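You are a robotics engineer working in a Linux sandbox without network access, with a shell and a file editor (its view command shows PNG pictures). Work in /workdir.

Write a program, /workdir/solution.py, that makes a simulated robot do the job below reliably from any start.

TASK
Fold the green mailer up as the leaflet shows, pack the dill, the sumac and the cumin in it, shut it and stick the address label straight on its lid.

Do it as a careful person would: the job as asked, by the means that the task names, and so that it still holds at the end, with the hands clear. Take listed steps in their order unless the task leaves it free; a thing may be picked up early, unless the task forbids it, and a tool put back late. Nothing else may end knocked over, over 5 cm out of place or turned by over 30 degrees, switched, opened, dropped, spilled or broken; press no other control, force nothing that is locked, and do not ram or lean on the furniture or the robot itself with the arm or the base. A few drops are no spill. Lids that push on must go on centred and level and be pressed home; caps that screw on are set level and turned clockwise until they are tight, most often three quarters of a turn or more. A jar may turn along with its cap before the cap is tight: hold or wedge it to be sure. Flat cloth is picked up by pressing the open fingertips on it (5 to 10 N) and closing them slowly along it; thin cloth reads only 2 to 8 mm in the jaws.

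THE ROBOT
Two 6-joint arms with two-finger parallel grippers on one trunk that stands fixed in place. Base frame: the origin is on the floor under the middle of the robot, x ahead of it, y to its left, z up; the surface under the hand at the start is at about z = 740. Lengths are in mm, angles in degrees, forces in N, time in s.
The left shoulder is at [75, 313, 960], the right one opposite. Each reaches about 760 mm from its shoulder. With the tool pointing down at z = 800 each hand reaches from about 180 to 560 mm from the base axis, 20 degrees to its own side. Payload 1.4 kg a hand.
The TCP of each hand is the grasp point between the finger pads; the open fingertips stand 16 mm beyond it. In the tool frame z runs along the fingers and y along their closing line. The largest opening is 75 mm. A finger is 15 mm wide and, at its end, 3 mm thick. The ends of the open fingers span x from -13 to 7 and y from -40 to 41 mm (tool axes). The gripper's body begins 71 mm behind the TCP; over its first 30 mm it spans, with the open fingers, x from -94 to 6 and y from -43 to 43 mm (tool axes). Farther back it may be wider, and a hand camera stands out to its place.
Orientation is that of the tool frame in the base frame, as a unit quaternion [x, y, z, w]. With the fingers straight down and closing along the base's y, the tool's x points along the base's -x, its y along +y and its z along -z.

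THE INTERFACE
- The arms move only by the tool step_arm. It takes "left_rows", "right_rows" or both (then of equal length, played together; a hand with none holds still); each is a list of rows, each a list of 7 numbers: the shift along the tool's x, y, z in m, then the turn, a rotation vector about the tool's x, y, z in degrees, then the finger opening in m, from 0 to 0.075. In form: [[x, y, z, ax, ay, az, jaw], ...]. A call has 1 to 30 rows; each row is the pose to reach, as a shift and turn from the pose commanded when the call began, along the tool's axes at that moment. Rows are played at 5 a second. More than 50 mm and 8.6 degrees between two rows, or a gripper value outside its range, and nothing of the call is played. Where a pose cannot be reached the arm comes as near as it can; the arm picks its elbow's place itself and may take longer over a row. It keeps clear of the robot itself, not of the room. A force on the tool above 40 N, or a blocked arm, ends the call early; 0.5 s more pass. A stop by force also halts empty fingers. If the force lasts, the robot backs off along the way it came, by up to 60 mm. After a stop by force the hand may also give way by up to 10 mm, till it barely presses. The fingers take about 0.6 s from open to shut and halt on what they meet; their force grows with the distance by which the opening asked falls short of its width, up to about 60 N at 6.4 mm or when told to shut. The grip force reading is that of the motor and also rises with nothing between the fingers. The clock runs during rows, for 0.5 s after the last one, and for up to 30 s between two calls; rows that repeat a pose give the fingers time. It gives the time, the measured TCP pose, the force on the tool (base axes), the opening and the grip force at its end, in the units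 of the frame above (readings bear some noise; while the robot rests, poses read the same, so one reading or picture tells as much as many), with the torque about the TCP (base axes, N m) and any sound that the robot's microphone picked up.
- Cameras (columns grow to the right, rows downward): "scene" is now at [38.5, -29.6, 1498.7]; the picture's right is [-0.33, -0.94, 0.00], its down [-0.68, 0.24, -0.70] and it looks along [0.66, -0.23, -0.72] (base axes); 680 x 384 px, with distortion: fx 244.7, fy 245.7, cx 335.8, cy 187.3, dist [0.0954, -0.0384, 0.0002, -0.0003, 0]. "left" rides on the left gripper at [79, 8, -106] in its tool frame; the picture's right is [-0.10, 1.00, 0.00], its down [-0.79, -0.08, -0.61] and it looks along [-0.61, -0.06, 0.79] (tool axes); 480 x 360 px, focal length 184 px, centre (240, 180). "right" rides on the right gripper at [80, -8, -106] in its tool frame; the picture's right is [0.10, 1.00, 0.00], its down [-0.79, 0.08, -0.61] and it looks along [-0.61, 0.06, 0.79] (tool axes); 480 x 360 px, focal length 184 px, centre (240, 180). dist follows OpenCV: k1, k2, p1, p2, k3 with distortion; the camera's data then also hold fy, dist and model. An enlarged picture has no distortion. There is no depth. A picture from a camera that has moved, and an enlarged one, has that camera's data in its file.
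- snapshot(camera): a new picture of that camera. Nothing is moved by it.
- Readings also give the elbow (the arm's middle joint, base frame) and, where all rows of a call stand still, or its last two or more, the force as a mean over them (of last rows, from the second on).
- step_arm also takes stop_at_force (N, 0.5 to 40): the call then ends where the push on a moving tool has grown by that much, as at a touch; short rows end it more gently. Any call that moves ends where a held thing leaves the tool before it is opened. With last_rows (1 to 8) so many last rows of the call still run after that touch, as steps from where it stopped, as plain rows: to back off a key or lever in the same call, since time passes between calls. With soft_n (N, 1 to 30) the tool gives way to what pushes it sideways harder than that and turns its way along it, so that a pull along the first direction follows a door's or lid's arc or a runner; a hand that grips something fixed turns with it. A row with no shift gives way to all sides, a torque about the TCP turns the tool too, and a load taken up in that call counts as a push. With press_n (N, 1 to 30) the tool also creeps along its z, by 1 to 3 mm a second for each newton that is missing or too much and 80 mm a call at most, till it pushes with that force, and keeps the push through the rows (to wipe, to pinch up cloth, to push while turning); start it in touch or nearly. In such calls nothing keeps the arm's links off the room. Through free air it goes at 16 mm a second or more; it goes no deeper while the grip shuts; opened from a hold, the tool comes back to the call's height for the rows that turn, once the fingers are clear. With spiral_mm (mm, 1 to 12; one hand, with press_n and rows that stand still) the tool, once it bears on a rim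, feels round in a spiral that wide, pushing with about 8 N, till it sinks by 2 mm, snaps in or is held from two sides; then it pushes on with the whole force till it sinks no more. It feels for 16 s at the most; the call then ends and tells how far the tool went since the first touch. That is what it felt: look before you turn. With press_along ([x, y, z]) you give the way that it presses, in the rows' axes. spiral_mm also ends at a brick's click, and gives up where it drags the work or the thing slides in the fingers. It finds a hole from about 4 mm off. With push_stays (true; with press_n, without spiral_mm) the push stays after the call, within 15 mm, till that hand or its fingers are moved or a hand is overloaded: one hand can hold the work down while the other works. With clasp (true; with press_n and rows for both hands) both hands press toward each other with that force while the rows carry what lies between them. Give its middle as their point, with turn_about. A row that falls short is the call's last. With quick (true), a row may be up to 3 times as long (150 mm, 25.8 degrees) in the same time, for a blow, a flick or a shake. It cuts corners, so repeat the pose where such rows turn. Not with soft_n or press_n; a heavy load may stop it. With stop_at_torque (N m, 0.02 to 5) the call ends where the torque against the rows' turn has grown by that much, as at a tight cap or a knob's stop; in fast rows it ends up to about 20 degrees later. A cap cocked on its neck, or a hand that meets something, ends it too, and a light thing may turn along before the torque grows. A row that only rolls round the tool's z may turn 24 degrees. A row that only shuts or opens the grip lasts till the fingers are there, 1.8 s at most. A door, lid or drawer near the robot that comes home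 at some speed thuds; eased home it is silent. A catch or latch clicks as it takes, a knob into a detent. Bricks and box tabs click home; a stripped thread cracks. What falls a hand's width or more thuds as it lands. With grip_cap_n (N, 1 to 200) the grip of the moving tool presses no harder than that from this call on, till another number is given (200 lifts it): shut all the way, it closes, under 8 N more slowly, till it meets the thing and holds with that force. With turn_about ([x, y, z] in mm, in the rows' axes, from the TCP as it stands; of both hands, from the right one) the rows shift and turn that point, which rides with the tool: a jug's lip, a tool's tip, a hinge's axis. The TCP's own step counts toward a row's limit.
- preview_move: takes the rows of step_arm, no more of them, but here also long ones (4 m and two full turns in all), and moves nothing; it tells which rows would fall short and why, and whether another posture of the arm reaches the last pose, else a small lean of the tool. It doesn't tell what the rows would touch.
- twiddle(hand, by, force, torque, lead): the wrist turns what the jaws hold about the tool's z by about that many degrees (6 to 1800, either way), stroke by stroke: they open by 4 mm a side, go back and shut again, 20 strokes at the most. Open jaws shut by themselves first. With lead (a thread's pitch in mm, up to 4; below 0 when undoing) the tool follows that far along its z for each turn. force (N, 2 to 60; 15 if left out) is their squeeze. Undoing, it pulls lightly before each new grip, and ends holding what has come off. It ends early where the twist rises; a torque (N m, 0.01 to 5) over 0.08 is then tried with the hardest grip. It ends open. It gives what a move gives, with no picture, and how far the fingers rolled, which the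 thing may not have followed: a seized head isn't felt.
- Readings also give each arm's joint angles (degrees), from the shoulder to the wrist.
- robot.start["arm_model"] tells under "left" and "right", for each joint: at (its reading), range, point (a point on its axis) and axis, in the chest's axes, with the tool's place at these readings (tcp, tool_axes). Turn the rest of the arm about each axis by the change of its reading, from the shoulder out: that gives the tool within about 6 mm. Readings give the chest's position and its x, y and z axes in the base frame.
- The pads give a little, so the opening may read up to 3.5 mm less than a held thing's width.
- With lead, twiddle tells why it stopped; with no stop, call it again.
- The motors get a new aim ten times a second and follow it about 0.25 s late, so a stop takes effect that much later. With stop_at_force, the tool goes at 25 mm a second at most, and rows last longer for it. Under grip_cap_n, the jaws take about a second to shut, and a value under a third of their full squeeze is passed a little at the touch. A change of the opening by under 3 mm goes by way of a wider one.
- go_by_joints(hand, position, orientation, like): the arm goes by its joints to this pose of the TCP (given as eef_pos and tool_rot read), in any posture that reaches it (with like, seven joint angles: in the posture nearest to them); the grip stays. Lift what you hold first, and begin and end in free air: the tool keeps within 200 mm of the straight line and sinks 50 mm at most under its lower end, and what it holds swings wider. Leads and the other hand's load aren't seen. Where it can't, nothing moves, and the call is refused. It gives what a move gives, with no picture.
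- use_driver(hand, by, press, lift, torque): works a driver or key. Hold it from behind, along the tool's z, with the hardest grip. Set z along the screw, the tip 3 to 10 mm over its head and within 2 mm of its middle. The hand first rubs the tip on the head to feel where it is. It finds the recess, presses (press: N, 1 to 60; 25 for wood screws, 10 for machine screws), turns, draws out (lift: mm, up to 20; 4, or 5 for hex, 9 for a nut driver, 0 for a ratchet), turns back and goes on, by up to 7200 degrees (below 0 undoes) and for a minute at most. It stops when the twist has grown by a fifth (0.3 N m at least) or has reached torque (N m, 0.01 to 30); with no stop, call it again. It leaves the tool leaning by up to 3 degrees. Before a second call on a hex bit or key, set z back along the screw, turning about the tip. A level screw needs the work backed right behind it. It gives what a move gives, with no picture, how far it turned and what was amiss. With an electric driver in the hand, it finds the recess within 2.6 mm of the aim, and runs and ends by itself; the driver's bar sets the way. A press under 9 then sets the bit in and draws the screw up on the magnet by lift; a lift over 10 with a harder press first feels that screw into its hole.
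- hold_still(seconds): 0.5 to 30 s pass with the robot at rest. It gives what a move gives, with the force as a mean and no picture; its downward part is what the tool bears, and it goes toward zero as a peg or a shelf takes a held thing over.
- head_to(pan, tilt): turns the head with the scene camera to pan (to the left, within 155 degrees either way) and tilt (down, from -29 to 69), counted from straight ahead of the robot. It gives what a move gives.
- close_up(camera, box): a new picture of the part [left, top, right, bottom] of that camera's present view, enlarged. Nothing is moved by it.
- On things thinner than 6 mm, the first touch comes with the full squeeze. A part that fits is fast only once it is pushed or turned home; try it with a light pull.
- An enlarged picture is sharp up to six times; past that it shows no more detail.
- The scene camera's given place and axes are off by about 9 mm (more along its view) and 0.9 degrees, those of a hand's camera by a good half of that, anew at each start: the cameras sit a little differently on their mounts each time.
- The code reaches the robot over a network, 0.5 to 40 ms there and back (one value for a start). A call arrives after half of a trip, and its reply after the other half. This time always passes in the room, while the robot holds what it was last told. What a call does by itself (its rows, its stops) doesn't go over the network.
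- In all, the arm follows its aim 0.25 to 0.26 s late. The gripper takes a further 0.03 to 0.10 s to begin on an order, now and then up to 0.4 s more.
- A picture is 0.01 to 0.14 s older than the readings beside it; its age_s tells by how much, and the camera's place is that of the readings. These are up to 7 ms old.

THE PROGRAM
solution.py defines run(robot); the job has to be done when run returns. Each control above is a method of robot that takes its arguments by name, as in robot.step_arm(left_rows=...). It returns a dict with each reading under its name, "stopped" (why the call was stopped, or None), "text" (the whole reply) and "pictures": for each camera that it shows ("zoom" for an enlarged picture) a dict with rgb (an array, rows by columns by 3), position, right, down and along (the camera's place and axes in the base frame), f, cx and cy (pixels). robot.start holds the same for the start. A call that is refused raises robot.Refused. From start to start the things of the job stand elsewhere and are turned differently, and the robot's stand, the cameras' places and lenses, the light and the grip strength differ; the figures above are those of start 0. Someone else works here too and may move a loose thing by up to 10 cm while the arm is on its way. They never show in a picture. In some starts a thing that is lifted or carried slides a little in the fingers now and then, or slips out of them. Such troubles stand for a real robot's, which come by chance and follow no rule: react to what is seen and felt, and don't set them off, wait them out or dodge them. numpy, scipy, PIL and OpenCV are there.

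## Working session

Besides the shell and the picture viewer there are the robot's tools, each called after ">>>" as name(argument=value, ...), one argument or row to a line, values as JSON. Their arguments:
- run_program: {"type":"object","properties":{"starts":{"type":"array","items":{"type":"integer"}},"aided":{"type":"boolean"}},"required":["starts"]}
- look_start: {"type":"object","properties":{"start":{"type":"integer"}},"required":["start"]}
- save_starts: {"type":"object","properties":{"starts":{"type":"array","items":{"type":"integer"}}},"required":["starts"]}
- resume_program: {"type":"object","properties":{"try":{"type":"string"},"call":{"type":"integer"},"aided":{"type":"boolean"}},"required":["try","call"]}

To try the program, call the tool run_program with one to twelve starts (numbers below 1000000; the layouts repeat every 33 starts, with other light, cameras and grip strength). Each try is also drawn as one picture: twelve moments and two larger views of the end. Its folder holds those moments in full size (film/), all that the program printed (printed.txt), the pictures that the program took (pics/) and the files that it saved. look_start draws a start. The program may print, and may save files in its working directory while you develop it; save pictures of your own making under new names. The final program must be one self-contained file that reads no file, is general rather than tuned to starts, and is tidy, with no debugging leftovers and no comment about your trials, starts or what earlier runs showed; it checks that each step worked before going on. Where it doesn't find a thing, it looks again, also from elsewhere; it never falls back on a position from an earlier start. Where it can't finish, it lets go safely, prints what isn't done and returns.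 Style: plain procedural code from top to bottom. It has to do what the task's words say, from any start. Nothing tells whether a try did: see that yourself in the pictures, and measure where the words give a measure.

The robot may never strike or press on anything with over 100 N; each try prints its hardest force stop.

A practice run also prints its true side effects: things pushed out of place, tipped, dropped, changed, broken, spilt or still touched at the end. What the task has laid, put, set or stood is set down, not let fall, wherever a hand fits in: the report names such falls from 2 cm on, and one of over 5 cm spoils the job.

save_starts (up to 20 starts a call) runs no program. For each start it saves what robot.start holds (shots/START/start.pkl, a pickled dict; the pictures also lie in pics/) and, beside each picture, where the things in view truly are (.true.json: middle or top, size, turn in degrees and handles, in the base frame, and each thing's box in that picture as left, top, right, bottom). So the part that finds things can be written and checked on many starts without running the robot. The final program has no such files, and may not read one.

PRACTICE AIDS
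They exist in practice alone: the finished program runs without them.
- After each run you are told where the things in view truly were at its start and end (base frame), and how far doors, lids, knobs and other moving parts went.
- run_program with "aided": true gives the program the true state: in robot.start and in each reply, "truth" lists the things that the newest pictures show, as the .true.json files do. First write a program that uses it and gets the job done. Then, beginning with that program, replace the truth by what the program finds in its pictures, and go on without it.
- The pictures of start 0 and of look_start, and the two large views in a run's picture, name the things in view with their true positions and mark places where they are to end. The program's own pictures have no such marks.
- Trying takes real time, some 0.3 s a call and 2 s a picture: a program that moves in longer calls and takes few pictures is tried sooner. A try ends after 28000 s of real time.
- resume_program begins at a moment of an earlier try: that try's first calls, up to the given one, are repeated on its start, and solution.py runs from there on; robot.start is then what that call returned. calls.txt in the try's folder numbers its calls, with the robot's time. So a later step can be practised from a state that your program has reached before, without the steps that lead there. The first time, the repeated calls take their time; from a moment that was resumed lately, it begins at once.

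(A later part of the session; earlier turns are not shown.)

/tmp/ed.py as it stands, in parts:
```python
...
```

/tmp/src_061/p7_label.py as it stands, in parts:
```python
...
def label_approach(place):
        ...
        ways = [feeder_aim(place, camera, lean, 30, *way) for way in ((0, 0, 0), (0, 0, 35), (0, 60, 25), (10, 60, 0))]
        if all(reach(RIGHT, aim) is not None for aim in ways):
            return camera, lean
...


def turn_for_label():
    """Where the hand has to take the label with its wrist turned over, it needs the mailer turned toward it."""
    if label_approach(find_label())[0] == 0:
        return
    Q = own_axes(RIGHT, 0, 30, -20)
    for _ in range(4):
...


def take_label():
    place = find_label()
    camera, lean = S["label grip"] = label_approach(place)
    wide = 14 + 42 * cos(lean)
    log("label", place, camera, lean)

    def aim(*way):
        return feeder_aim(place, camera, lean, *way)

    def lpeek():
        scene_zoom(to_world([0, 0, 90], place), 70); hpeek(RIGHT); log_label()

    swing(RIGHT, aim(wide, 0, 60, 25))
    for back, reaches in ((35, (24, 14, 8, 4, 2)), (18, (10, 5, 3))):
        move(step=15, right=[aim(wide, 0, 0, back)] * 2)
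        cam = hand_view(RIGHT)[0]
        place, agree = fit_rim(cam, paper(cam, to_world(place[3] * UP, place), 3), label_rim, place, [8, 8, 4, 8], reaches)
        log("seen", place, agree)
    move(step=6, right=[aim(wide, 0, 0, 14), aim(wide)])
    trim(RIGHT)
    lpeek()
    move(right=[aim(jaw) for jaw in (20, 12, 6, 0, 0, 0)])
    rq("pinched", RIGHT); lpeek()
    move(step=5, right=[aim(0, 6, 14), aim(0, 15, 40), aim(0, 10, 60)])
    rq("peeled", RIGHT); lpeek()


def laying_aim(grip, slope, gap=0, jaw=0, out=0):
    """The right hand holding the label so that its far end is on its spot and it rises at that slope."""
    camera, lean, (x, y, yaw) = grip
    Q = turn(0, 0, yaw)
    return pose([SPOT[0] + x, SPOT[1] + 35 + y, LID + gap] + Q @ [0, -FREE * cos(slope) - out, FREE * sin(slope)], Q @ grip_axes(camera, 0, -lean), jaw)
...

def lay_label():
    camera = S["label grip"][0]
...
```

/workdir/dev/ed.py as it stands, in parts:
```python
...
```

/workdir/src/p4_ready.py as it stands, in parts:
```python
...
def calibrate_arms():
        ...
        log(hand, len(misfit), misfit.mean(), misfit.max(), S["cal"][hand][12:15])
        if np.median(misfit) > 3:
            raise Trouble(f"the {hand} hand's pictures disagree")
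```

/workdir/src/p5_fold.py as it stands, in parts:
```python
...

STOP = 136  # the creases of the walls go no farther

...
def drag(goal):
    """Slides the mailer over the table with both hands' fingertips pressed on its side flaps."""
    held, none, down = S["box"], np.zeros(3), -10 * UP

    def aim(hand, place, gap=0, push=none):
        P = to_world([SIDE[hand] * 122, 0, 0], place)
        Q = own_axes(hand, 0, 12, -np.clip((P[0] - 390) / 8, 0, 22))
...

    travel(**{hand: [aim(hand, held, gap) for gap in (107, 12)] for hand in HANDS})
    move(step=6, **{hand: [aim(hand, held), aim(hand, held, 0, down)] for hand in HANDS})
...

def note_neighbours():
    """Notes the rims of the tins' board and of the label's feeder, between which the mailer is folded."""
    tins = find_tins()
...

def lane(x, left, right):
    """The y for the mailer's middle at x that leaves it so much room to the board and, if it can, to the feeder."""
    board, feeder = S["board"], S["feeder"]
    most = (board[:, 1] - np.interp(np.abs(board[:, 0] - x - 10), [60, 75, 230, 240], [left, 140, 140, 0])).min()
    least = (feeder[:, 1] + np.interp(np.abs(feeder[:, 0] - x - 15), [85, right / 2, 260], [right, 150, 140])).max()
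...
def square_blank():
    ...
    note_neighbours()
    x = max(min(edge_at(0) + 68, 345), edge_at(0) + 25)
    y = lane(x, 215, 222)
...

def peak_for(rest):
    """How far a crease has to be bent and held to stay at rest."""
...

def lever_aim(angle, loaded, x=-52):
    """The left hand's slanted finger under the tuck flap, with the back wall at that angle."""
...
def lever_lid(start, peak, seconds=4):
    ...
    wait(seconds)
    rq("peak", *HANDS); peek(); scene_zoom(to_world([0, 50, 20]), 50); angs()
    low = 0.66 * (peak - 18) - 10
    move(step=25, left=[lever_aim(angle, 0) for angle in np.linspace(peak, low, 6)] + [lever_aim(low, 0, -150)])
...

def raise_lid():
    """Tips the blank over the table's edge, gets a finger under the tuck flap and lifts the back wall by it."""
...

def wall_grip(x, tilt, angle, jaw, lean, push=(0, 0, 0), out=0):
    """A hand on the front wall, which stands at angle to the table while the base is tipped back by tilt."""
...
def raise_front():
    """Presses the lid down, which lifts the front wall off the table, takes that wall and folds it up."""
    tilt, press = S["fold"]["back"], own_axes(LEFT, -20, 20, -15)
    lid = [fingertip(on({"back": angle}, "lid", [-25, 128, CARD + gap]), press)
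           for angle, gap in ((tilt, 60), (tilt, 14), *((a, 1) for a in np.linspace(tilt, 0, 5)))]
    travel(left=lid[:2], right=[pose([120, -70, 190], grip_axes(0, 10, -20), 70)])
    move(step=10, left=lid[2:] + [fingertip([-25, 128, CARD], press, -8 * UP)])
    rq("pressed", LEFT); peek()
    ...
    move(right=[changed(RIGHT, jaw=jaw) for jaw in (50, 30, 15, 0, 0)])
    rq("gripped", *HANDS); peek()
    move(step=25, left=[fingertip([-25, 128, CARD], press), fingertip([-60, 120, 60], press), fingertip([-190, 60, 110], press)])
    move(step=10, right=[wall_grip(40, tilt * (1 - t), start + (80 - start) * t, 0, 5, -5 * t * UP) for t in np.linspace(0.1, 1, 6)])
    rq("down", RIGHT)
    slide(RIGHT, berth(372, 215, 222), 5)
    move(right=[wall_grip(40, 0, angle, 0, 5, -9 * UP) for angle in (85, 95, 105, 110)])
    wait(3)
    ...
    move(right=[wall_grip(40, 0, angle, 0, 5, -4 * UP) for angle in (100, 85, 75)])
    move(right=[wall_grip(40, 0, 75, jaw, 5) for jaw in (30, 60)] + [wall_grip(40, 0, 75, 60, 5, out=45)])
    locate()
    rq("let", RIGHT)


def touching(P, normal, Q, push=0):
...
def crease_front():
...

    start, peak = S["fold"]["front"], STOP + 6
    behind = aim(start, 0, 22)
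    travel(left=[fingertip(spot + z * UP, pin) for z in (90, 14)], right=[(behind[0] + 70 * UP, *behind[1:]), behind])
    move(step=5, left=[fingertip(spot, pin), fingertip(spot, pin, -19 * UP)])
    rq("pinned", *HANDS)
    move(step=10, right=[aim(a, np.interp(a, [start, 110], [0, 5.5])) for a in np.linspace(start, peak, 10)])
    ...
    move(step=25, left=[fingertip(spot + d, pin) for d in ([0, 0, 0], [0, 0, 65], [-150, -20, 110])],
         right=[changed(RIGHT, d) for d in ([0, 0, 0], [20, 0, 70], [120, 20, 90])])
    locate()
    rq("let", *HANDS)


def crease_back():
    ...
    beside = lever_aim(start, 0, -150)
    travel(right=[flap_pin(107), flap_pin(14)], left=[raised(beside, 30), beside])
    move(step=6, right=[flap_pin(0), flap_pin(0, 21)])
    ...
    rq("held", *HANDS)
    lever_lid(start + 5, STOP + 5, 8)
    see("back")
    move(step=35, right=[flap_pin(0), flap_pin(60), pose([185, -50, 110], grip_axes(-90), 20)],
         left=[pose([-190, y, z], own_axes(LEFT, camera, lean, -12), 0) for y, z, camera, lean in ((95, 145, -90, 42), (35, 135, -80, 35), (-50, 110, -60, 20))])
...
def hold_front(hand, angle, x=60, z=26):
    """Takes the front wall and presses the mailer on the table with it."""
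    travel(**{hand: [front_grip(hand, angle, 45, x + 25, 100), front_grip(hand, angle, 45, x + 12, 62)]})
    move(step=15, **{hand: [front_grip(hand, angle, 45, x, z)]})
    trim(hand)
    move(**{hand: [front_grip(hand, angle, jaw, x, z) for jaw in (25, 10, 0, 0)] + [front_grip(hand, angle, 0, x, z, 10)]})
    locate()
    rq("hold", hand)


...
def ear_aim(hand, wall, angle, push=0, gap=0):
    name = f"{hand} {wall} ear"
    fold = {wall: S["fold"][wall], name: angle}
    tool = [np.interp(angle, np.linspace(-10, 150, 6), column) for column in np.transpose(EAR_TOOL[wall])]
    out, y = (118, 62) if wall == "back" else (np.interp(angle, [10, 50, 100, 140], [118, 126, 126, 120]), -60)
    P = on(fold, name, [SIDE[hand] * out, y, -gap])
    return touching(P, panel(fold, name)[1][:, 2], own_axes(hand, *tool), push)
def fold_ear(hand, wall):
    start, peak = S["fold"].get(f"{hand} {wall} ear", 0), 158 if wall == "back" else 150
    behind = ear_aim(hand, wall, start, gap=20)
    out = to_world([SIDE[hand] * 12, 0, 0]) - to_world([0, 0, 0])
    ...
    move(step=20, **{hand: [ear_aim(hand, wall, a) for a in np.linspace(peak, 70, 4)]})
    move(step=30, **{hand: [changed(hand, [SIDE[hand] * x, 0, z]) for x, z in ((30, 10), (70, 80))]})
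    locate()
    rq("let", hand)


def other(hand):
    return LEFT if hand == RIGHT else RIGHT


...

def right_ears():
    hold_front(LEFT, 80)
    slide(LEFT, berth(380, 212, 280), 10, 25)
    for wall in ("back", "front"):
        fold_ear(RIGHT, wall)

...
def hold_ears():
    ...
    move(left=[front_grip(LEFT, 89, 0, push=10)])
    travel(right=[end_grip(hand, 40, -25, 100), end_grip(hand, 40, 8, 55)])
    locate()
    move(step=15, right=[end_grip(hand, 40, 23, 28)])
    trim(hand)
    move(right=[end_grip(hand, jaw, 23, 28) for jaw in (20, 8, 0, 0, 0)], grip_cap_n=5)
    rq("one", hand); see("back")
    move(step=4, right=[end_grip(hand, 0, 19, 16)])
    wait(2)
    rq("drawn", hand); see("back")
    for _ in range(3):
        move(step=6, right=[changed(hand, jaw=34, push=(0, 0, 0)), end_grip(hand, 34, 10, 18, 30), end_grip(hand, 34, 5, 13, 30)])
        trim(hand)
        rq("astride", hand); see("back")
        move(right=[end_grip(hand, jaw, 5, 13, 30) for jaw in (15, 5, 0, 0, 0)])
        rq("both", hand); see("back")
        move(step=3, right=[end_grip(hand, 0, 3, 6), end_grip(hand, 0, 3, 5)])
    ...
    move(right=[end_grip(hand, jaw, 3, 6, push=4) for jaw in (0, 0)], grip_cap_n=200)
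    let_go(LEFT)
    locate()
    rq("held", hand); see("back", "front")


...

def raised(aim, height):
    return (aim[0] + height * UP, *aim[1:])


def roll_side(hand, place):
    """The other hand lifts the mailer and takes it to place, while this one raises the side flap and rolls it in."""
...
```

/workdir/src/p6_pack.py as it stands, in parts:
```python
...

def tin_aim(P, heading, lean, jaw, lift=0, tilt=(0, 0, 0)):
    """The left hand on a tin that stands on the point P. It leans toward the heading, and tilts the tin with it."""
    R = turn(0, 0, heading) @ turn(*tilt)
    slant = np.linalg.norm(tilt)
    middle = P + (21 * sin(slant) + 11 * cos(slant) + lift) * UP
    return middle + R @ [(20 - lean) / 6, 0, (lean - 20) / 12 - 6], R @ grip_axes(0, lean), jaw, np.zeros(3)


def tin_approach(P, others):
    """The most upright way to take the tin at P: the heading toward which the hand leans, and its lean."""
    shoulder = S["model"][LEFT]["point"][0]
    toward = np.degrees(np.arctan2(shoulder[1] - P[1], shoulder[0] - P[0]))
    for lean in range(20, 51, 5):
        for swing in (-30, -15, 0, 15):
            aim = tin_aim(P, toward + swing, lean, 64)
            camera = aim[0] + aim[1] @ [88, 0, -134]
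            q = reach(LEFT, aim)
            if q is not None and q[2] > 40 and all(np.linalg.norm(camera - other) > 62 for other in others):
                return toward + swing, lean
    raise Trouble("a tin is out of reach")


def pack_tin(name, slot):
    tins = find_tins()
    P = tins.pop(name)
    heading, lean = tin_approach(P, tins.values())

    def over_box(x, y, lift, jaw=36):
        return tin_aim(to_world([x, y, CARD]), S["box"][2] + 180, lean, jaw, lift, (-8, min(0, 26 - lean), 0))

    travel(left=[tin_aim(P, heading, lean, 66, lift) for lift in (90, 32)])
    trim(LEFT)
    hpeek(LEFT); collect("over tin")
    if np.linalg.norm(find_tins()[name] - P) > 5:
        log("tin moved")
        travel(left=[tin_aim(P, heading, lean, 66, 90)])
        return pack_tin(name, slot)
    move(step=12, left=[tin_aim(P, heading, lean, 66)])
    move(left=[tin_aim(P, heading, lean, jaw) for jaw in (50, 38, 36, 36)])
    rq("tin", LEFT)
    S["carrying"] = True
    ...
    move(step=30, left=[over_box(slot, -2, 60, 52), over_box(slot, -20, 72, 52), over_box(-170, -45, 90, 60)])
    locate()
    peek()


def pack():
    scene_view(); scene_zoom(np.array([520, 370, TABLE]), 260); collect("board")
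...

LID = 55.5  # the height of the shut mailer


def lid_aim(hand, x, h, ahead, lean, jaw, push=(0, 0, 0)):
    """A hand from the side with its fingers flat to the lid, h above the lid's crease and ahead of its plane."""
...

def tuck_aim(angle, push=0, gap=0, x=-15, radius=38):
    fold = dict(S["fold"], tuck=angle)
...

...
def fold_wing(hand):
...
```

```bash
cd /workdir && sed -i 's/np.median(misfit) > 3:/np.median(misfit) > 4.5:/' src/p4_ready.py && python3 - <<'E'
exec(open('dev/ed.py').read())
F='p5_fold.py'
sub(F,('''    held, none, down = S["box"], np.zeros(3), -10 * UP
''','''    held, none, down = S["box"], np.zeros(3), -10 * UP
    behind = np.clip(max(edge_at(held[1]) - held[0], edge_at(goal[1]) - goal[0]) + 38, 0, 30)
'''),
('to_world([SIDE[hand] * 122, 0, 0], place)','to_world([SIDE[hand] * 122, behind, 0], place)'),
('    travel(**{hand: [aim(hand, held, gap) for gap in (107, 12)] for hand in HANDS})','    approach(**{hand: [aim(hand, held, gap) for gap in (107, 12)] for hand in HANDS})'),
('''    locate()
    rq("off", *HANDS)
''','''    locate()
    rq("off", *HANDS)
    if (np.abs(goal - S["box"]) > [12, 25, 6]).any():
        raise Trouble("the mailer did not slide to its place")
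'''))
between(F,'def note_neighbours','def lane','')
sub(F,('''    board, feeder = S["board"], S["feeder"]
''','''    board = to_world(rectangle(260, 120, 30)[0], S["board"])
    feeder = to_world(rectangle(120, 122, 30)[0] + [0, 47, 0], S["feeder"])
'''),
('    note_neighbours()\n',''),('edge_at(0) + 25)','edge_at(0) + 30)'),
('''    rq("peak", *HANDS); peek(); scene_zoom(to_world([0, 50, 20]), 50); angs()
''','''    rq("peak", *HANDS); peek()
'''))
between(F,'def peak_for','def lever_aim','')
between(F,'def raise_lid','def wall_grip','''def pin_base(hand, spot, Q, push):
    """Comes down on a spot of the base, lays the mailer flat if it is tipped back, and holds it so."""
    tilt = S["fold"]["base"]
    path = [fingertip(on({"base": angle}, "base", spot) + gap * UP, Q) for angle, gap in ((tilt, 55), (tilt, 18), (tilt / 2, 0), (0, 0))]
    move(**{hand: path[:2]})
    move(step=5, **{hand: path[2:] + [fingertip(spot, Q, -push * UP)]})
    S["fold"]["base"] = 0


def tip_up():
    """Lays the blank at the table's edge, tips it over that edge and gets a finger under the tuck flap."""
    square_blank()
    edge = edge_at(S["box"][1]) - S["box"][0]
    spot, press = np.array([25, max(edge - 22, -91), CARD]), grip_axes(0, 5, 18 if S["box"][0] < 330 else 0)
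    beside = lever_aim(16, 0, -150)
    approach(right=[fingertip(spot + z * UP, press) for z in (60, 10)], left=[raised(beside, 70), beside])
    trim(RIGHT)
    move(step=2.5, right=[fingertip(spot, press), fingertip(spot + [0, 1, -0.38 * (edge - spot[1])], press)])
    rq("tipped", RIGHT)
    move(step=25, left=[lever_aim(16, 0)])
    move(step=5, right=[fingertip(spot + 14 * UP, press)])


def raise_lid():
    """Lifts the back wall by the tuck flap, while the right hand holds the base down."""
    back, flat = S["fold"]["back"], S["fold"]["back"] < 24
    if flat:
        tip_up()
    spot = np.array([80, max(edge_at(S["box"][1]) - S["box"][0] + 40, -22), CARD])
    pin = grip_axes(0, np.interp(spot[1], [-22, 15], [41, 34]), -np.interp(S["box"][0], [275, 340], [3, 12]) - 0.35 * (spot[1] + 22))
    if not flat:
        travel(right=[fingertip(spot + 110 * UP, pin)])
    pin_base(RIGHT, spot, pin, 21)
    locate({"back": 10} if flat else {})
    if not flat:
        beside = lever_aim(back - 10, 0, -150)
        travel(left=[raised(beside, 60), beside])
        move(step=25, left=[lever_aim(back - 10, 0)])
    rq("pinned", *HANDS)
    lever_lid(max(20, back - 5), 96 if back < 35 else 104)
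    move(step=20, right=[fingertip(spot + d, pin) for d in ([0, 0, 0], [20, -10, 60], [110, -20, 110])])
    locate({"back": 51, "base": 0})
    rq("raised", *HANDS)
    need("back", 44)


def move_back():
    drag(berth(min(372, edge_at(0) + 140), 215, 222))


def need_card(hand):
    if not 1.2 < opening(hand) < 6.5:
        raise Trouble(f"the {hand} hand missed the card")


''')
sub(F,('''    tilt, press = S["fold"]["back"], own_axes(LEFT, -20, 20, -15)
''','''    if S["fold"]["front"] > 35:
        return
    tilt, press = S["fold"]["back"], own_axes(LEFT, -20, 20, -15)
'''),
('    travel(left=lid[:2], right=','    approach(left=lid[:2], right='),
('press, -8 * UP)])','press, -5 * UP)])'),
('''    rq("gripped", *HANDS); peek()
''','''    rq("gripped", *HANDS); peek()
    need_card(RIGHT)
'''),
('''    rq("down", RIGHT)
''','''    rq("down", RIGHT)
    S["fold"].update(base=0, front=80)
'''),
('''out=45)])
    locate()
    rq("let", RIGHT)
''','''out=45)])
    locate({"front": 60, "base": 0})
    rq("let", RIGHT)
    need("front", 35)
'''),
('''    start, peak = S["fold"]["front"], STOP + 6
    behind = aim(start, 0, 22)
    travel(left=[fingertip(spot + z * UP, pin) for z in (90, 14)], right=[(behind[0] + 70 * UP, *behind[1:]), behind])
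    move(step=5, left=[fingertip(spot, pin), fingertip(spot, pin, -19 * UP)])
''','''    travel(left=[fingertip(spot + 100 * UP, pin)])
    pin_base(LEFT, spot, pin, 19)
    locate()
    start, peak = S["fold"]["front"] - 3, STOP + 6
    travel(right=[raised(aim(start, 0, 22), 70), aim(start, 0, 22)])
'''),
('''[120, 20, 90])])
    locate()
    rq("let", *HANDS)
''','''[120, 20, 90])])
    locate({"front": 78, "base": 0})
    rq("let", *HANDS)
    need("front", 70)
'''),
('    travel(right=[flap_pin(107), flap_pin(14)]','    approach(right=[flap_pin(107), flap_pin(14)]'),
('''    lever_lid(start + 5, STOP + 5, 8)
    see("back")
''','''    lever_lid(start + 5, STOP + 5, 8)
'''),
('''    locate()
    rq("let", *HANDS); see("back")
''','''    locate({"back": 79})
    rq("let", *HANDS)
    need("back", 71)
'''),
('    travel(**{hand: [front_grip(hand, angle, 45, x + 25, 100)','    approach(**{hand: [front_grip(hand, angle, 45, x + 25, 100)'),
('''x, z, 10)]})
    locate()
''','''x, z, 10)]})
    need_card(hand)
    locate()
'''),
('''    start, peak = S["fold"].get(f"{hand} {wall} ear", 0), 158 if wall == "back" else 150
''','''    name = f"{hand} {wall} ear"
    start, peak = S["fold"][name], 158 if wall == "back" else 150
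    if start > 75:
        return
'''),
('''((30, 10), (70, 80))]})
    locate()
    rq("let", hand)


def other(hand):
    return LEFT if hand == RIGHT else RIGHT
''','''((30, 10), (70, 80))]})
    locate({name: 87})
    rq("let", hand)
    need(name, 75)
'''),
('''def right_ears():
    hold_front(LEFT, 80)
    slide(LEFT, berth(380, 212, 280), 10, 25)
''','''def right_ears():
    """Folds the right ears in. The left hand goes on holding the front wall."""
    hold_front(LEFT, 80)
    slide(LEFT, berth(380, 212, 280), 10, 25)
'''),
('''end_grip(hand, 40, 8, 55)])
    locate()
''','''end_grip(hand, 40, 8, 55)])
    locate({"front": 88})
'''),
('''    let_go(LEFT)
    locate()
    rq("held", hand); see("back", "front")
''','''    need_card(hand)
    let_go(LEFT)
    locate({"back": 89})
    rq("held", hand); see("back", "front")
    need("back", 84)
'''),
('''def raised(aim, height):
    return (aim[0] + height * UP, *aim[1:])


''',''))
s=open('src/'+F).read()
s=s.replace('rq("one", hand); see("back")','rq("one", hand)').replace('rq("drawn", hand); see("back")\n    for','rq("drawn", hand)\n    for').replace('rq("astride", hand); see("back")','rq("astride", hand)').replace('rq("both", hand); see("back")','rq("both", hand)')
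open('src/'+F,'w').write(s)
between(F,'def roll_side',None,'''def side_angles(hand, outer, top, inner):
    return {f"{hand} outer": outer, f"{hand} top": top, f"{hand} inner": inner}


def raise_side(hand, place):
    """The other hand lifts the mailer and takes it to place, while this one gets under the side flap and raises it."""
    holder, height = other(hand), 70
    tip, R = carried(holder, place)[:2]
    move(step=20, **{holder: [carried(holder, S["box"]), carried(holder, S["box"], 20), carried(holder, place, height + 3)]})
    S["box"] = place
    tilt = turn(*to_world([0, -3 * SIDE[holder], 0]) - to_world([0, 0, 0]))
    travel(**{hand: [raised(side_aim(hand, P, lean, 0), height) for P, lean in (((215, 60), 40), ((228, 15), 50), ((228, -14), 50))]})
    rq("lifted", *HANDS)
    move(step=15, **{hand: [raised(flap_aim(hand, 0, 0), height - 20)]})
    move(step=10, **{holder: [(tip + height * UP, tilt @ R, 0, np.zeros(3))], hand: [raised(flap_aim(hand, 12, 1.5), height)]})
    rq("under", *HANDS); peek((SIDE[hand] * 100, 0, 60), 130)
    steps = list(zip(np.linspace(20, 90, 8), height * np.array([1, 1, 0.8, 0.6, 0.4, 0.2, 0.05, 0])))
    move(step=12, **{hand: [raised(flap_aim(hand, a, 1.5), z) for a, z in steps],
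                     holder: [(tip + z * UP, tilt @ R, 0, -4 * UP * (z == 0)) for a, z in steps]})
    need_card(holder)
    locate(side_angles(hand, 88, 5, 5))
    rq("up", *HANDS); see("back", "front")
    need(f"{hand} outer", 65)


def pinch_side(hand, jaw, clicks):
    """Pinches the side's walls together at their foot, where the tab can't wedge, and draws the tab down into its slot."""
    move(step=4, **{hand: [side_aim(hand, (62, 11), 5, 36)]})
    trim(hand, 2)
    rq("low", hand); peek((SIDE[hand] * 80, 0, 40), 90)
    move(step=1.5, **{hand: [side_aim(hand, (84.5, 10), 0, jaw)] * 3})
    rq("pinched", hand); peek((SIDE[hand] * 80, 0, 40), 90)
    for z, push in ((6, 4), (5, 12)):
        if S["clicks"] == clicks and opening(hand) < 12:
            move(step=2, **{hand: [side_aim(hand, (84.5, z), 0, jaw, (0, -push))]})
            rq("press", hand); peek((SIDE[hand] * 80, 0, 40), 90)
    move(**{hand: [changed(hand, jaw=jaw, push=(0, 0, 0)) for jaw in (12, 20, 30)]})
    rq("open", hand); peek((SIDE[hand] * 80, 0, 40), 90)


def press_side(hand):
    """Presses on the inner edge of the side's top, which drives the tab home."""
    move(step=12, **{hand: [side_aim(hand, (72, z), 0, 30) for z in (14, 72)]})
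    move(**{hand: [side_aim(hand, (86, 70), 0, 0)] * 3})
    trim(hand)
    move(step=3, **{hand: [side_aim(hand, (86, 58), 0, 0), side_aim(hand, (86, 57), 0, 0, (0, -16))]})
    wait(1)
    rq("top", hand); peek((SIDE[hand] * 80, 0, 40), 90)
    move(step=10, **{hand: [side_aim(hand, (86, 58), 0, 0), side_aim(hand, (86, 72), 0, 0)]})


def roll_side(hand, place):
    """Raises a side flap, rolls it in over the ears and locks it. The hand ends astride that side."""
    start = 60 if hand in S["rolled"] else 0
    if start:
        slide(other(hand), place, 4)
    else:
        raise_side(hand, place)
    S["rolled"].add(hand)
    clicks = S["clicks"]
    for jaw in (9.3, 8.6, 10):
        if start:
            travel(**{hand: [side_aim(hand, P, lean, 67) for P, lean in (((110, 125), 25), ((135, 100), 46))]})
        move(step=6, **{hand: [roll_aim(hand, start, 1.5)] + [roll_aim(hand, r, np.interp(r, [100, 150], [3.2, 0])) for r in range(start, 151, 10)]})
        S["fold"].update(side_angles(hand, 89.5, 81, 98))
        rq("rolled", *HANDS); peek((SIDE[hand] * 80, 0, 40), 90)
        pinch_side(hand, jaw, clicks)
        if S["clicks"] == clicks:
            press_side(hand)
        if S["clicks"] > clicks:
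            S["locked"].add(hand)
            S["fold"].update({f"{hand} {wall} ear": 89.4 for wall in ("front", "back")})
            return
        start = 60
    raise Trouble(f"the {hand} side did not click")


def left_side():
    if is_parked(LEFT):
        right_ears()
    hold_ears()
    roll_side(LEFT, S["box"])


def leave_end(hand):
    """Opens the fingers and lifts them off the mailer's end."""
    move(**{hand: [changed(hand, jaw=jaw, push=(0, 0, 0)) for jaw in (10, 20, 30, 30)]})
    move(step=25, **{hand: [changed(hand, d) for d in ([0, -22, 55], [SIDE[hand] * 40, -35, 85])]})


def right_side():
    """The left hand takes over the mailer by its finished end, and the right hand rolls the other side in."""
    if RIGHT in S["locked"]:
        return
    locate()
    if where(LEFT)[0][2] > TABLE + LID:
        travel(left=[end_grip(LEFT, 30, -32, 85), end_grip(LEFT, 30, -26, 68)])
        trim(LEFT)
    move(step=8, left=[end_grip(LEFT, 30, -4, 14)])
    trim(LEFT)
    move(left=[end_grip(LEFT, jaw, -4, 14) for jaw in (20, 10, 0, 0)])
    if not is_parked(RIGHT):
        leave_end(RIGHT)
    locate()
    rq("changed", *HANDS); see("back", "front")
    roll_side(RIGHT, berth(395, 140, 305))
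    leave_end(RIGHT)
    travel(right=[parked(RIGHT)])
    slide(LEFT, berth(400, 140, 150), 0)
    leave_end(LEFT)
    travel(left=[parked(LEFT)])
    locate()
    see("back", "front", "left inner", "right inner"); log(true_angles())
''')
sub(F,('if not 1.2 < opening(hand) < 6.5:','if not 1.2 < opening(hand) < 11:'),('STOP = 136  #','LID = 55.5  # the height of the shut mailer\nSTOP = 136  #'))

F='p6_pack.py'
between(F,'def tin_aim','def lid_aim','''def tin_aim(P, heading, lean, jaw, lift=0, tilt=(0, 0, 0)):
    """The left hand on a tin that stands on the point P. It leans toward the heading, and tilts the tin with it."""
    R = turn(0, 0, heading) @ turn(*tilt)
    slant = np.linalg.norm(tilt)
    middle = P + (21 * sin(slant) + 11 * cos(slant) + lift) * UP
    return middle + R @ [(20 - lean) / 6, 0, (lean - 20) / 12 - 6], R @ grip_axes(0, lean), jaw, np.zeros(3)


def to_shoulder(P):
    """How far and at what heading the left shoulder lies from the point P."""
    way = (S["model"][LEFT]["point"][0] - P)[:2]
    return np.linalg.norm(way), np.degrees(np.arctan2(way[1], way[0]))


def tin_approach(name):
    """The most upright way to take a tin: the heading toward which the hand leans, and its lean. None if it is too far."""
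    P, others = S["tins"][name], [Q for key, Q in S["tins"].items() if key != name]
    if in_mailer(P):
        return S["box"][2] + 180, 20
    for lean in range(20, 51, 5):
        for heading in to_shoulder(P)[1] + np.array([-30, -15, 0, 15]):
            aim = tin_aim(P, heading, lean, 64)
            camera, q = aim[0] + aim[1] @ [88, 0, -134], reach(LEFT, aim)
            if q is not None and q[2] > 40 and all(np.linalg.norm(camera - Q) > 62 for Q in others):
                return heading, lean
    return None


def fetch(name):
    """Draws a tin that stands too far off toward the robot, with the shut fingertips on its top."""
    far, heading = to_shoulder(S["tins"][name])
    toward = np.array([cos(heading), sin(heading), 0])
    top, R = S["tins"][name] + (TIN + 3) * UP - 4 * toward, turn(0, 0, heading) @ grip_axes(-90, 62)

    def aim(way, gap=0, push=0):
        return top + way * toward + gap * UP, R, 0, push * (0.3 * toward * (way > 0) - UP)

    way = max(far - 625, 30)
    swing(LEFT, aim(20, 90))
    move(step=20, left=[aim(0, 16)])
    trim(LEFT)
    move(step=4, left=[aim(0), aim(0, 0, 5)])
    move(step=8, left=[aim(5, 0, 5), aim(way, 0, 5), aim(way), aim(way, 30)])
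    swing(LEFT, parked(LEFT))
    S["tins"][name] = find_tin(name, S["tins"][name] + way * toward)


def over_mailer(x, y, lift, lean, jaw=0):
    return tin_aim(to_world([x, y, CARD]), S["box"][2] + 180, lean, jaw, lift, (-8, min(0, 26 - lean), 0))


def holds_tin():
    move(left=[changed(LEFT, jaw=0)] * 2)
    return 18 < opening(LEFT) < 48


def take_tin(name):
    """Grips a tin where the hand's camera shows it. Gives the tin's foot, and the hand's heading and lean."""
    for _ in range(2):
        if tin_approach(name) is None:
            fetch(name)
    P, way = S["tins"][name], tin_approach(name)
    if way is None:
        raise Trouble(f"the {name} is out of reach")
    if in_mailer(P):
        jaw, path = 58, [over_mailer(-170, -45, 90, 20, 58), over_mailer(to_box(P)[0], -20, 75, 20, 58), tin_aim(P, *way, 58, 55)]
    else:
        jaw, path = 66, [tin_aim(P, *way, 66, lift) for lift in (90, 32)]
    travel(left=path)
    trim(LEFT)
    seen, share = see_tin(hand_view(LEFT)[0], name, P, 40)
    note_tin(name, seen, share)
    if share > 0.3 and np.linalg.norm(seen - P) < 18:
        P = seen
    elif not in_mailer(P):
        raise Trouble(f"the {name} is not where it was seen")
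    move(step=12, left=[tin_aim(P, *way, jaw, 30), tin_aim(P, *way, jaw)])
    move(left=[tin_aim(P, *way, jaw) for jaw in (50, 42, 34)])
    if not holds_tin():
        raise Trouble(f"the hand missed the {name}")
    rq("tin", LEFT)
    return P, *way


def pack_tin(name, slot):
    """Sets a tin down at that X in the mailer. If the way there is barred, it goes back where it stood."""
    P, heading, lean = take_tin(name)
    grip = S["aim"][LEFT]
    way_in = [raised(grip, 38), over_mailer(-200, -45, 44, lean), over_mailer(-150, -45, 70, lean), over_mailer(slot, -20, 70, lean)]
    try:
        S["carrying"] = True
        move(step=30, left=([raised(grip, 30)] if in_mailer(P) else way_in) + [over_mailer(slot, 3, 35 if in_mailer(P) else 56, lean)])
        trim(LEFT)
        move(step=14, left=[over_mailer(slot, 3, 8, lean)])
        move(step=3, left=[over_mailer(slot, 3, 0, lean)])
    except Trouble:
        S["carrying"] = False
        if holds_tin():
            move(step=25, left=[raised(S["aim"][LEFT], 60), raised(grip, 90), raised(grip, 10), grip])
        raise
    S["carrying"] = False
    rq("set", LEFT)
    move(left=[over_mailer(slot, 3, 0, lean, jaw) for jaw in (38, 45, 52, 52)])
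    move(step=30, left=[over_mailer(x, y, lift, lean, 52) for x, y, lift in ((slot, -2, 60), (slot, -20, 72), (-170, -45, 90))])
    locate()
    S["tins"][name] = find_tin(name, to_world([slot, 3, CARD]))
    S["packed"].add(name)


def in_slot(name, slot):
    return name in S["packed"] and (np.abs(to_box(S["tins"][name])[:2] - [slot, 3]) < [10, 19]).all()


def pack():
    """Packs the tins in a row, from right to left. One that has to be drawn nearer first comes last."""
    S["tins"] = {name: find_tin(name, P) for name, P in S["tins"].items()}
    S.setdefault("order", sorted(TINS, key=lambda name: tin_approach(name) is None))
    for name, slot in zip(S["order"], (48, 0, -48)):
        if not in_slot(name, slot):
            pack_tin(name, slot)
        if not in_slot(name, slot):
            raise Trouble(f"the {name} is not in its place in the mailer")


# ---------------------------------------------------------------- shutting

''')
between(F,'def tuck_aim','def wing_aim','''def tuck_aim(angle, push=0, gap=0, x=-15):
    fold, Q = dict(S["fold"], tuck=angle), own_axes(RIGHT, 0, 24, np.interp(angle, [0, 40, 80, 126], [-10, 4, 0, -12]))
    flex = np.interp(angle, [0, 12, 55, 85], [0, 8, 7, 0])
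    return touching(on(fold, "tuck", [x, 226, -gap]) - [0, flex, 0], panel(fold, "tuck")[1][:, 2], Q, push)


def bend(hand, aim_at, reached, peak, push, braced):
    """Pushes a flap round its crease bit by bit, as hard as it takes, and gives the angle that it got to.

    A braced other hand pushes back as hard.
    """
    holder, angles, steer, stuck = other(hand), np.arange(0, peak + 30, 2), np.zeros(3), 0
    held = S["aim"][holder]
    p0, R0 = held[:2]
    path = np.array([aim_at(angle)[0] for angle in angles])
    for _ in range(20):
        p, R = where(holder)
        goal = min(reached + np.interp(reached, [20, 60], [14, 22]), peak + 6)
        aim = aim_at(goal)
        load = aim_at(reached - np.interp(reached, [20, 60], [8, -6]), push * np.interp(reached, [35, 75], [1, 0.45]))[3] + steer
        paths = {hand: [(p + R @ R0.T @ (aim[0] - p0), *aim[1:3], load)] * 2}
        if braced:
            paths[holder] = [(*held[:3], held[3] - load * [1, 1, 0])]
        move(step=8, **paths)
        p, R = where(holder)
        errors = path - p0 - R0 @ R.T @ (where(hand)[0] - p)
        k = np.linalg.norm(errors, axis=1).argmin()
        reached, stuck = angles[k], stuck + 1 if angles[k] < reached + 3 and push > 7 else 0
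        rq("bend %d %.1f %s" % (reached, push, fmt(steer, 1)), *HANDS); peek((0, 30, 110), 130)
        if reached >= peak - 2 or stuck > 3:
            break
        push = np.clip(push + 0.1 * (goal - reached - 3), 0, 12)
        steer = np.clip(0.8 * steer + 0.15 * errors[k], -3, 3) * braced
    return reached


def fold_tuck():
    """The left hand holds the lid by its edge while the right bends the tuck flap over."""
    approach(left=[lid_aim(LEFT, 170, 70, 0, 60, 40), lid_aim(LEFT, 145, 56, 0, 66, 40)])
    move(step=20, left=[lid_aim(LEFT, 64, 32, 0, 68, 40)])
    trim(LEFT)
    move(left=[lid_aim(LEFT, 64, 32, 0, 68, jaw) for jaw in (20, 8, 0, 0)])
    need_card(LEFT)
    locate()
    rest, start = dict(S["fold"]), max(S["fold"]["tuck"] - 4, 0)
    S["fold"].update(back=90, lid=10)
    held = lid_aim(LEFT, 64, 32, 0, 68, 0, -4 * UP)
    move(step=45, left=[held], right=[tuck_aim(start, gap=18, x=150)])
    move(step=25, right=[tuck_aim(start, gap=18), tuck_aim(start, gap=12)])
    trim(RIGHT)
    rq("lid held", *HANDS); peek((0, 30, 120), 130)
    peak = bend(RIGHT, tuck_aim, start, 126, 6, True)
    wait(2)
    peek((0, 30, 120), 130)
    low = 0.55 * peak - 9
    move(step=15, right=[tuck_aim(a) for a in np.linspace(peak, low, 4)] + [tuck_aim(low, gap=15)], left=[held])
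    S["fold"] = rest
    move(step=30, right=[changed(RIGHT, d) for d in ([60, -10, 40], [170, -40, 0])], left=[held, lid_aim(LEFT, 64, 32, 0, 68, 0)])
    move(step=30, left=[changed(LEFT, jaw=40), changed(LEFT, [-85, 0, 25], jaw=40), beside(LEFT)])
    locate({"tuck": low + 10})
    rq("let", *HANDS); peek((0, 30, 100), 130)
    need("tuck", 60)


''')
sub(F,('''    holder, peak = other(hand), 148
''','''    """The other hand holds the front wall while this one bends its side's wing in and pinches it flat to the lid."""
    holder, name, peak = other(hand), f"{hand} wing", 148
    start = max(S["fold"][name] - 5, 0)
'''),
('wing_aim(hand, 0, gap=14)','wing_aim(hand, start, gap=14)'),
('wing_aim(hand, angle, push), 72, 3, False)','wing_aim(hand, angle, push), start, 72, 3, False)'),
('''    locate()
    rq("let", *HANDS); peek((0, 50, 100), 130)
''','''    locate({name: 86})
    rq("let", *HANDS); peek((0, 50, 100), 130)
    need(name, 70)
'''),
('    travel(right=[raised(beside(RIGHT), 60), ridge_aim(start, 0, 55)])','    approach(right=[raised(beside(RIGHT), 60), ridge_aim(start, 0, 55)])'),
('''    locate()
    rq("let", RIGHT); peek((0, 0, 80), 120)
''','''    locate({"lid": 44, "tuck": S["fold"]["tuck"]})
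    rq("let", RIGHT); peek((0, 0, 80), 120)
    need("lid", 35)
'''),
('''    lid, tuck = lid_angle(), S["fold"]["tuck"]
    travel(left=''','''    lid, tuck = lid_angle(), S["fold"]["tuck"]
    if lid > 85:
        return
    approach(left='''),
('min(lid + 9, 51), frame','np.clip(51, lid + 2, lid + 9), frame'),
('[(52, 118), (58, 118), (64, 118), (71, 116)]','[(max(a, half), t) for a, t in ((52, 118), (58, 118), (64, 118), (71, 116))]'),
('''    locate()
    rq("free", RIGHT); peek((0, 0, 60), 110); log(true_angles())
    wait(10); peek((0, 0, 60), 110); log(true_angles())
''','''    wait(2)
    locate({"lid": 91, "tuck": 88})
    rq("free", RIGHT); peek((0, 0, 60), 110); log(true_angles())
    need("lid", 85)
'''))

F='p7_label.py'
sub(F,('''        if all(reach(RIGHT, aim) is not None for aim in ways):''','''        if all(q is not None and q[2] < 168 for q in (reach(RIGHT, aim) for aim in ways)):'''),
('''def turn_for_label():
    """Where the hand has to take the label with its wrist turned over, it needs the mailer turned toward it."""
    if label_approach(find_label())[0] == 0:
        return
''','''def turn_mailer():
    """Turns the mailer toward the right hand, for when that has to take the label with its wrist turned over."""
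'''))
between(F,'def take_label','def laying_aim','''def take_label():
    """Pinches the label's free end and peels it off the feeder."""
    travel(left=[parked(LEFT)], right=[parked(RIGHT)])
    place = find_label()
    camera, lean = label_approach(place)
    if camera:
        turn_mailer()
    wide = 14 + 42 * cos(lean)
    log("label", place, camera, lean)

    def aim(*way):
        return feeder_aim(place, camera, lean, *way)

    swing(RIGHT, aim(wide, 0, 60, 25))
    for back, reaches in ((35, (24, 14, 8, 4, 2)), (18, (10, 5, 3))):
        move(step=15, right=[aim(wide, 0, 0, back)] * 2)
        cam = hand_view(RIGHT)[0]
        place, agree = fit_rim(cam, paper(cam, to_world(place[3] * UP, place), 3), label_rim, place, [8, 8, 4, 8], reaches)
        log("seen", place, agree)
    if agree < 0.4:
        raise Trouble("the label is not where it was seen")
    move(step=6, right=[aim(wide, 0, 0, 14), aim(wide)])
    trim(RIGHT)
    move(right=[aim(jaw) for jaw in (20, 12, 6, 0, 0, 0)])
    rq("pinched", RIGHT); lpeek(place)
    S["label"], S["camera side"] = "hand", camera
    move(step=5, right=[aim(0, 6, 14), aim(0, 15, 40), aim(0, 10, 60)])
    rq("peeled", RIGHT); lpeek(place)


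''')
between(F,'def lay_label',None,'''def label_in_hand(camera):
    """Shows the label to the head. Gives by how much its far end and its heading are off, as (x, y, yaw)."""
    views = [(yaw, lean) for yaw in ((35, 55) if camera else (60, 48, 36)) for lean in (62, 52)]
    aims = [(laying_aim((camera, lean, (10, -15, yaw)), 90 - lean, 35), lean) for yaw, lean in views]
    for aim, lean in [view for view in aims if reach(RIGHT, view[0]) is not None][:3]:
        swing(RIGHT, aim)
        tip, R = where(RIGHT)
        axes = R @ grip_axes(camera, 0, -lean).T @ turn(lean - 90, 0, 0)

        def rim(x):
            (P, N), Q = rectangle(50, 70), axes @ turn(x[3], 0, 0) @ turn(0, 0, x[2])
            return tip + (P + [x[0], x[1] + FREE - 35, 0]) @ Q.T, N @ Q.T

        middle = tip + axes @ [0, FREE - 35, 0]
        zoom = scene_zoom(middle, 70)
        x, agree = fit_rim(zoom, paper(zoom, middle, 3), rim, [0, 0, 0, -3], [6, 6, 8, 3], (24, 12, 5, 3))
        log("in hand", x, agree); log_label()
        if agree > 0.35:
            return np.array([x[0] - FREE * sin(x[2]), x[1], x[2]])
    return None


def laying_lean(camera):
    """The flattest lean with which the right hand can lay the label."""
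    for lean in range(60, 29, -5):
        aims = [laying_aim((camera, lean, np.zeros(3)), 7, gap, 7, out) for gap, out in ((0, 28), (70, 0))]
        if all(reach(RIGHT, aim) is not None for aim in aims):
            return lean
    raise Trouble("the lid is out of reach")


def lay_label():
    """Lays the label on the lid from its far end on. The left hand holds it there while the right lets go."""
    camera, (x, y) = S["camera side"], SPOT
    error = label_in_hand(camera)
    if error is None:
        if see_label(S["feeder"], 16)[1] > 0.5:
            S["label"] = "feeder"
            raise Trouble("the label stayed on its feeder")
        print("The label does not show in the hand; it is laid as it was gripped.")
        error = np.zeros(3)
    locate()
    lean = laying_lean(camera)
    grip, slope = (camera, lean, -error), 90 - lean
    log("grip", grip)
    swing(RIGHT, laying_aim(grip, slope, 35))
    move(step=8, right=[laying_aim(grip, slope, 10)])
    trim(RIGHT)
    lpeek()
    S["label"] = "lid"
    move(step=4, right=[laying_aim(grip, a) for a in np.linspace(slope, 7, 3)])
    rq("laid", RIGHT); lpeek()
    travel(left=[presser(LEFT, x - 90, 20, 50), presser(LEFT, x, y + 18, 14)])
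    move(step=5, left=[presser(LEFT, x, y + 18), presser(LEFT, x, y + 18, 0, 6)])
    rq("pinned", *HANDS); lpeek()
    move(right=[laying_aim(grip, 7, 3, 7)] * 3)
    move(step=4, right=[laying_aim(grip, 7, 3, 7, 25)])
    rq("drawn", *HANDS); lpeek()
    move(step=15, left=[presser(LEFT, x, y + 18), presser(LEFT, x - 50, y + 18, 30)])
    travel(right=[pose([side, -50, LID + z], grip_axes(camera, 0, -slant), 7) for side, z, slant in ((22, 35, lean - 12), (100, 65, 22))])


def put_label_on():
    if S["label"] == "feeder":
        take_label()
    if S["label"] == "hand":
        lay_label()


def rub_label():
    """Rubs the label down from its middle outward, and checks that it lies straight on the shut lid."""
    x, y = SPOT
    swing(RIGHT, presser(RIGHT, 130, 0, 50))
    locate()
    travel(left=[presser(LEFT, x - 40, y, 30)])
    move(step=10, right=[presser(RIGHT, 74, 0, 12), presser(RIGHT, 74, 0), presser(RIGHT, 74, 0, 0, 10)])
    for dx in (0, -17, 17):
        for end in (-31, 31):
            ways = ((0, 10, 0), (0, 0, 0), (0, 0, 4), (end, 0, 4), (end, 10, 0))
            move(step=10, left=[presser(LEFT, x + dx, y + dy, gap, push) for dy, gap, push in ways])
    travel(left=[presser(LEFT, -60, 0, 50), parked(LEFT)], right=[presser(RIGHT, 74, 0), presser(RIGHT, 110, 0, 50), parked(RIGHT)])
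    locate()
    need("lid", 85)
    place, agree = see_label([*to_world([x, y, 0])[:2], S["box"][2], LID], 24)
    log("final", to_box(to_world([0, 0, 0], place)), place[2] - S["box"][2], agree); log_label(); log(true_angles())
    if agree < 0.5 or abs(place[2] - S["box"][2]) > 6:
        raise Trouble("the label does not lie straight on the lid")
''')
open('src/p8_run.py','w').write('''

# ---------------------------------------------------------------- the job

# Each step, how often it may be tried, the creases that it bends, and what it is called.
STEPS = [(survey, 2, (), "finding the things"),
         (calibrate_arms, 3, (), "calibrating the arms"),
         (raise_lid, 4, (), "raising the back wall"),
         (move_back, 3, (), "moving the mailer off the table's edge"),
         (raise_front, 3, (), "raising the front wall"),
         (crease_front, 3, (), "creasing the front wall"),
         (crease_back, 3, (), "creasing the back wall"),
         (left_ears, 3, ("left front ear", "left back ear"), "folding the left ears in"),
         (right_ears, 3, ("right front ear", "right back ear"), "folding the right ears in"),
         (left_side, 3, ("left outer", "left top", "left inner"), "rolling the left side in"),
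         (right_side, 3, ("right outer", "right top", "right inner"), "rolling the right side in"),
         (pack, 8, (), "packing the tins"),
         (fold_tuck, 4, ("tuck",), "bending the tuck flap"),
         (right_wing, 3, ("right wing",), "bending the right wing"),
         (left_wing, 3, ("left wing",), "bending the left wing"),
         (lower_lid, 3, ("tuck",), "lowering the lid"),
         (shut, 4, ("tuck",), "shutting the lid"),
         (put_label_on, 4, (), "putting the label on"),
         (rub_label, 2, (), "rubbing the label down")]


def clear_hands(keep_label):
    """Lets go, draws each hand back along its fingers and parks it."""
    S["carrying"] = False
    for hand in HANDS:
        S["q"][hand] = joints(hand)
        jaw = 0 if keep_label and hand == RIGHT else min(opening(hand) + 22, 75)
        if not is_parked(hand):
            tip, R = where(hand)
            ways = (tip, tip, tip - 45 * R[:, 2] + 25 * UP, tip - 55 * R[:, 2] + [0, -SIDE[hand] * 60, 85])
            move(step=20, grip_cap_n=200, **{hand: [(P, R, jaw, np.zeros(3)) for P in ways]})
            swing(hand, parked(hand, jaw))
        settle(hand)


def attempt(step, tries, creases):
    """Does a step. Where that fails, it clears the hands, looks how the mailer stands and tries again."""
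    for k in range(tries):
        try:
            if k:
                clear_hands(S["label"] == "hand")
            if k and step is not survey:
                locate({name: S["fold"][name] for name in ("base", *creases)})
            step()
            return True
        except (Trouble, S["robot"].Refused, ValueError, cv2.error) as trouble:
            note_trouble(step, trouble)
            print(f"Trouble in {step.__name__}: {trouble}.")
    return False


def run(robot):
    wake_up(robot)
    for k, (step, tries, creases, _) in enumerate(STEPS):
        if not attempt(step, tries, creases):
            for _ in range(2):
                try:
                    clear_hands(False)
                except (Trouble, robot.Refused) as trouble:
                    print(f"Trouble in letting go: {trouble}.")
            print("Not done: " + ", ".join(words for *_, words in STEPS[k:]) + ".")
            return
        mark(step.__name__)
    print("The mailer is folded, packed, shut and labelled.")
''')
E
cat dev/mock2.py | head -60; cat dev/mock.py | head -70
```

```text
"""dry run of the dev build on a kinematic stand-in: mock2.py start [start ...]"""
import sys
src=open('/workdir/dev/mock.py').read().split("if __name__")[0]; exec(src)
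LAY=pickle.load(open('/workdir/dev/layouts.pkl','rb'))
class M2(Mock):
    def go_by_joints(s,hand,position,orientation): s.c[hand]=(np.array(position),Rot.from_quat(orientation).as_matrix()); return s.reply()
os.makedirs('/tmp/mock',exist_ok=True); os.chdir('/tmp/mock')
for st in map(int,sys.argv[1:]):
    os.system('rm -f *'); ns={}; exec(open('/workdir/solution.py').read(),ns); m=M2(st); del m.start['truth']; m.r.pop('truth'); Z=ns['S']
    def survey(): Z['box']=LAY[st]['place'].astype(float); Z['edge']=np.array([LAY[st]['edge'][0],0.]); Z['wide']=m.start['pictures']['scene']
    def nop(*a,**k): pass
    ns['survey']=survey
    for k in('calibration_shot','finish_calibration','locate_flat','locate','rq','peek','hpeek','trim'): ns[k]=nop
    def mark(name): print('  --',name,m.n) if len(sys.argv)==2 else 0
    ns['mark']=mark
    if os.path.exists('/workdir/dev/mockx.py'): exec(open('/workdir/dev/mockx.py').read())
    print('START',st); ns['run'](m); print('calls',m.n,'clock',round(m.r['clock']),flush=True)
    os.system('grep -A12 -E "Traceback|File " log.txt | tail -12; grep -E "UNREACH|TROUBLE" log.txt | head -8')
"""dry run of ../solution.py on a kinematic stand-in"""
import sys,pickle,json,runpy,os,copy
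exec(open('/workdir/dev/off.py').read())
def segd(a,b,c,d):
    t=np.linspace(0,1,12)[:,None]; P=a+t*(b-a); e=d-c; s=np.clip((P-c)@e/(e@e+1e-9),0,1)[:,None]
    return np.linalg.norm(P-c-s*e,axis=1).min()
def caps(m,q):
    P,Q,p,ax=fk(m,q); w=P+Q@[-44,0,-110]
    return [('upper',p[1],p[2],40),('fore',p[2],p[3],38),('wrist',p[3],p[4],70),('yawm',p[4]-ax[4]*30,p[4]+ax[4]*80*np.sign((p[5]-p[4])@ax[4]),35),('roll',p[5],w,34),('camc',P+Q@[-20,0,-125],P+Q@[88,0,-118],24),('bodyc',P+Q@[-70,0,-90],P+Q@[-20,0,-90],40)]
def armgap(ml,ql,mr,qr):
    return min((segd(a[1],a[2],b[1],b[2])-a[3]-b[3],a[0],b[0]) for a in caps(ml,ql) for b in caps(mr,qr))
def bodygap(m,q):
    out=[]
    for n,a,b,r in caps(m,q)[1:]:
        P=a+np.linspace(0,1,8)[:,None]*(b-a); out.append((np.linalg.norm(np.maximum(np.c_[P[:,0]-160,np.abs(P[:,1])-440,P[:,2]-880],0),axis=1).min()-r,n))
    return min(out)
class Mock:
    class Refused(Exception): pass
    def __init__(s,st):
        s.start=pickle.load(open('/workdir/shots/%d/start.pkl'%st,'rb')); t=json.load(open('/workdir/shots/%d/pics/000_scene.true.json'%st))
        s.start['truth']=t; s.r={k:v for k,v in s.start.items() if k!='pictures'}; s.n=0
        s.m={h:arm_model(s.start,h) for h in HANDS}; s.q={h:np.array(s.start[h+'_joint angles'])[JI] for h in HANDS}
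        s.c={h:(np.array(s.start[h+'_eef_pos']),Rot.from_quat(s.start[h+'_tool_rot']).as_matrix()) for h in HANDS}; s.j={h:75 for h in HANDS}
    def reply(s): return dict(copy.deepcopy(s.r),text='',stopped=None)
    def head_to(s,**k): return s.reply()
    def hold_still(s,seconds): s.r['clock']+=seconds; return s.reply()
    def snapshot(s,camera): return dict(pictures={camera:s.start['pictures'][camera]})
    def close_up(s,camera,box): return dict(pictures={'zoom':s.start['pictures'][camera]})
    def step_arm(s,left_rows=None,right_rows=None,**k):
        s.n+=1; rows={h:r for h,r in zip(HANDS,(left_rows,right_rows)) if r}; c0=dict(s.c); warn={}
        def w(key,v,txt):
            if key not in warn or v<warn[key][0]: warn[key]=(v,txt)
        n=len(list(rows.values())[0]); assert n<=30
        for i in range(n):
            for h,r in rows.items():
                p,R=c0[h]; r=r[i]; p,R=p+R@np.array(r[:3])*1000,R@rv(r[3:6]); assert 0<=r[6]<=0.075,r
                qk=3 if k.get("quick") else 1; assert np.linalg.norm(p-s.c[h][0])<=50*qk and np.linalg.norm(rvec(R.T@s.c[h][1]))<=8.6*qk,('row too long',s.n,i)
                s.c[h]=(p,R); s.j[h]=r[6]*1000; s.q[h],e=ik(s.m[h],p,R,s.q[h])
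                if e>1: w(h+'ik',-e,'%s ik %.1f q %s'%(h,e,s.q[h]))
                D=getattr(s,'free',None) and h in s.free and s.card(h,p,R,s.j[h])
                if D: w(h+'c',D[0],'card %s row %d/%d'%(D,i,n))
                o=s.obst(h,p,R,s.j[h],s.q[h])
                if o[0]<10: w(h+'o',o[0],'OBST %.0f %s %s row %d/%d'%(*o,i,n))
                g=bodygap(s.m[h],s.q[h])
                if g[0]<(-8 if g[1]=='wrist' else 10): w(h+'b',g[0],'%s body %.0f %s row %d'%(h,*g,i))
            g=armgap(s.m['left'],s.q['left'],s.m['right'],s.q['right'])
            if g[0]<(-15 if g[1]==g[2]=='wrist' else 5): w('a',g[0],'arms %.0f %s %s row %d'%(*g,i))
            D=[d for d in dists(None,{h[0].upper():(s.c[h][0]+16*s.c[h][1][:,2]-[0,0,740],s.c[h][1],s.j[h]) for h in HANDS},12) if not(d[2]=='table' and d[1][1:4] in('tip','fin'))]
            if D: w('h',D[0][0],'hands %s row %d'%(D[0],i))
        for v in warn.values(): print('call',s.n,s.cur,v[1])
        for h in rows:
            q=s.q[h]; s.r[h+'_eef_pos']=s.c[h][0].tolist(); s.r[h+'_tool_rot']=Rot.from_matrix(s.c[h][1]).as_quat().tolist(); s.r[h+'_joint angles']=[q[0],q[1],0,*q[2:]]; s.r[h+'_opening']=s.j[h]
        s.r['clock']+=n*.2+.5
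        return s.reply()
if __name__=='__main__':
    os.makedirs('/tmp/mock',exist_ok=True); os.chdir('/tmp/mock'); os.system('rm -f *')
    m=Mock(int(sys.argv[1])); runpy.run_path('/workdir/solution.py')['run'](m); print('calls',m.n,'clock',round(m.r['clock']))
    os.system('grep UNREACH log.txt | head -5')
```

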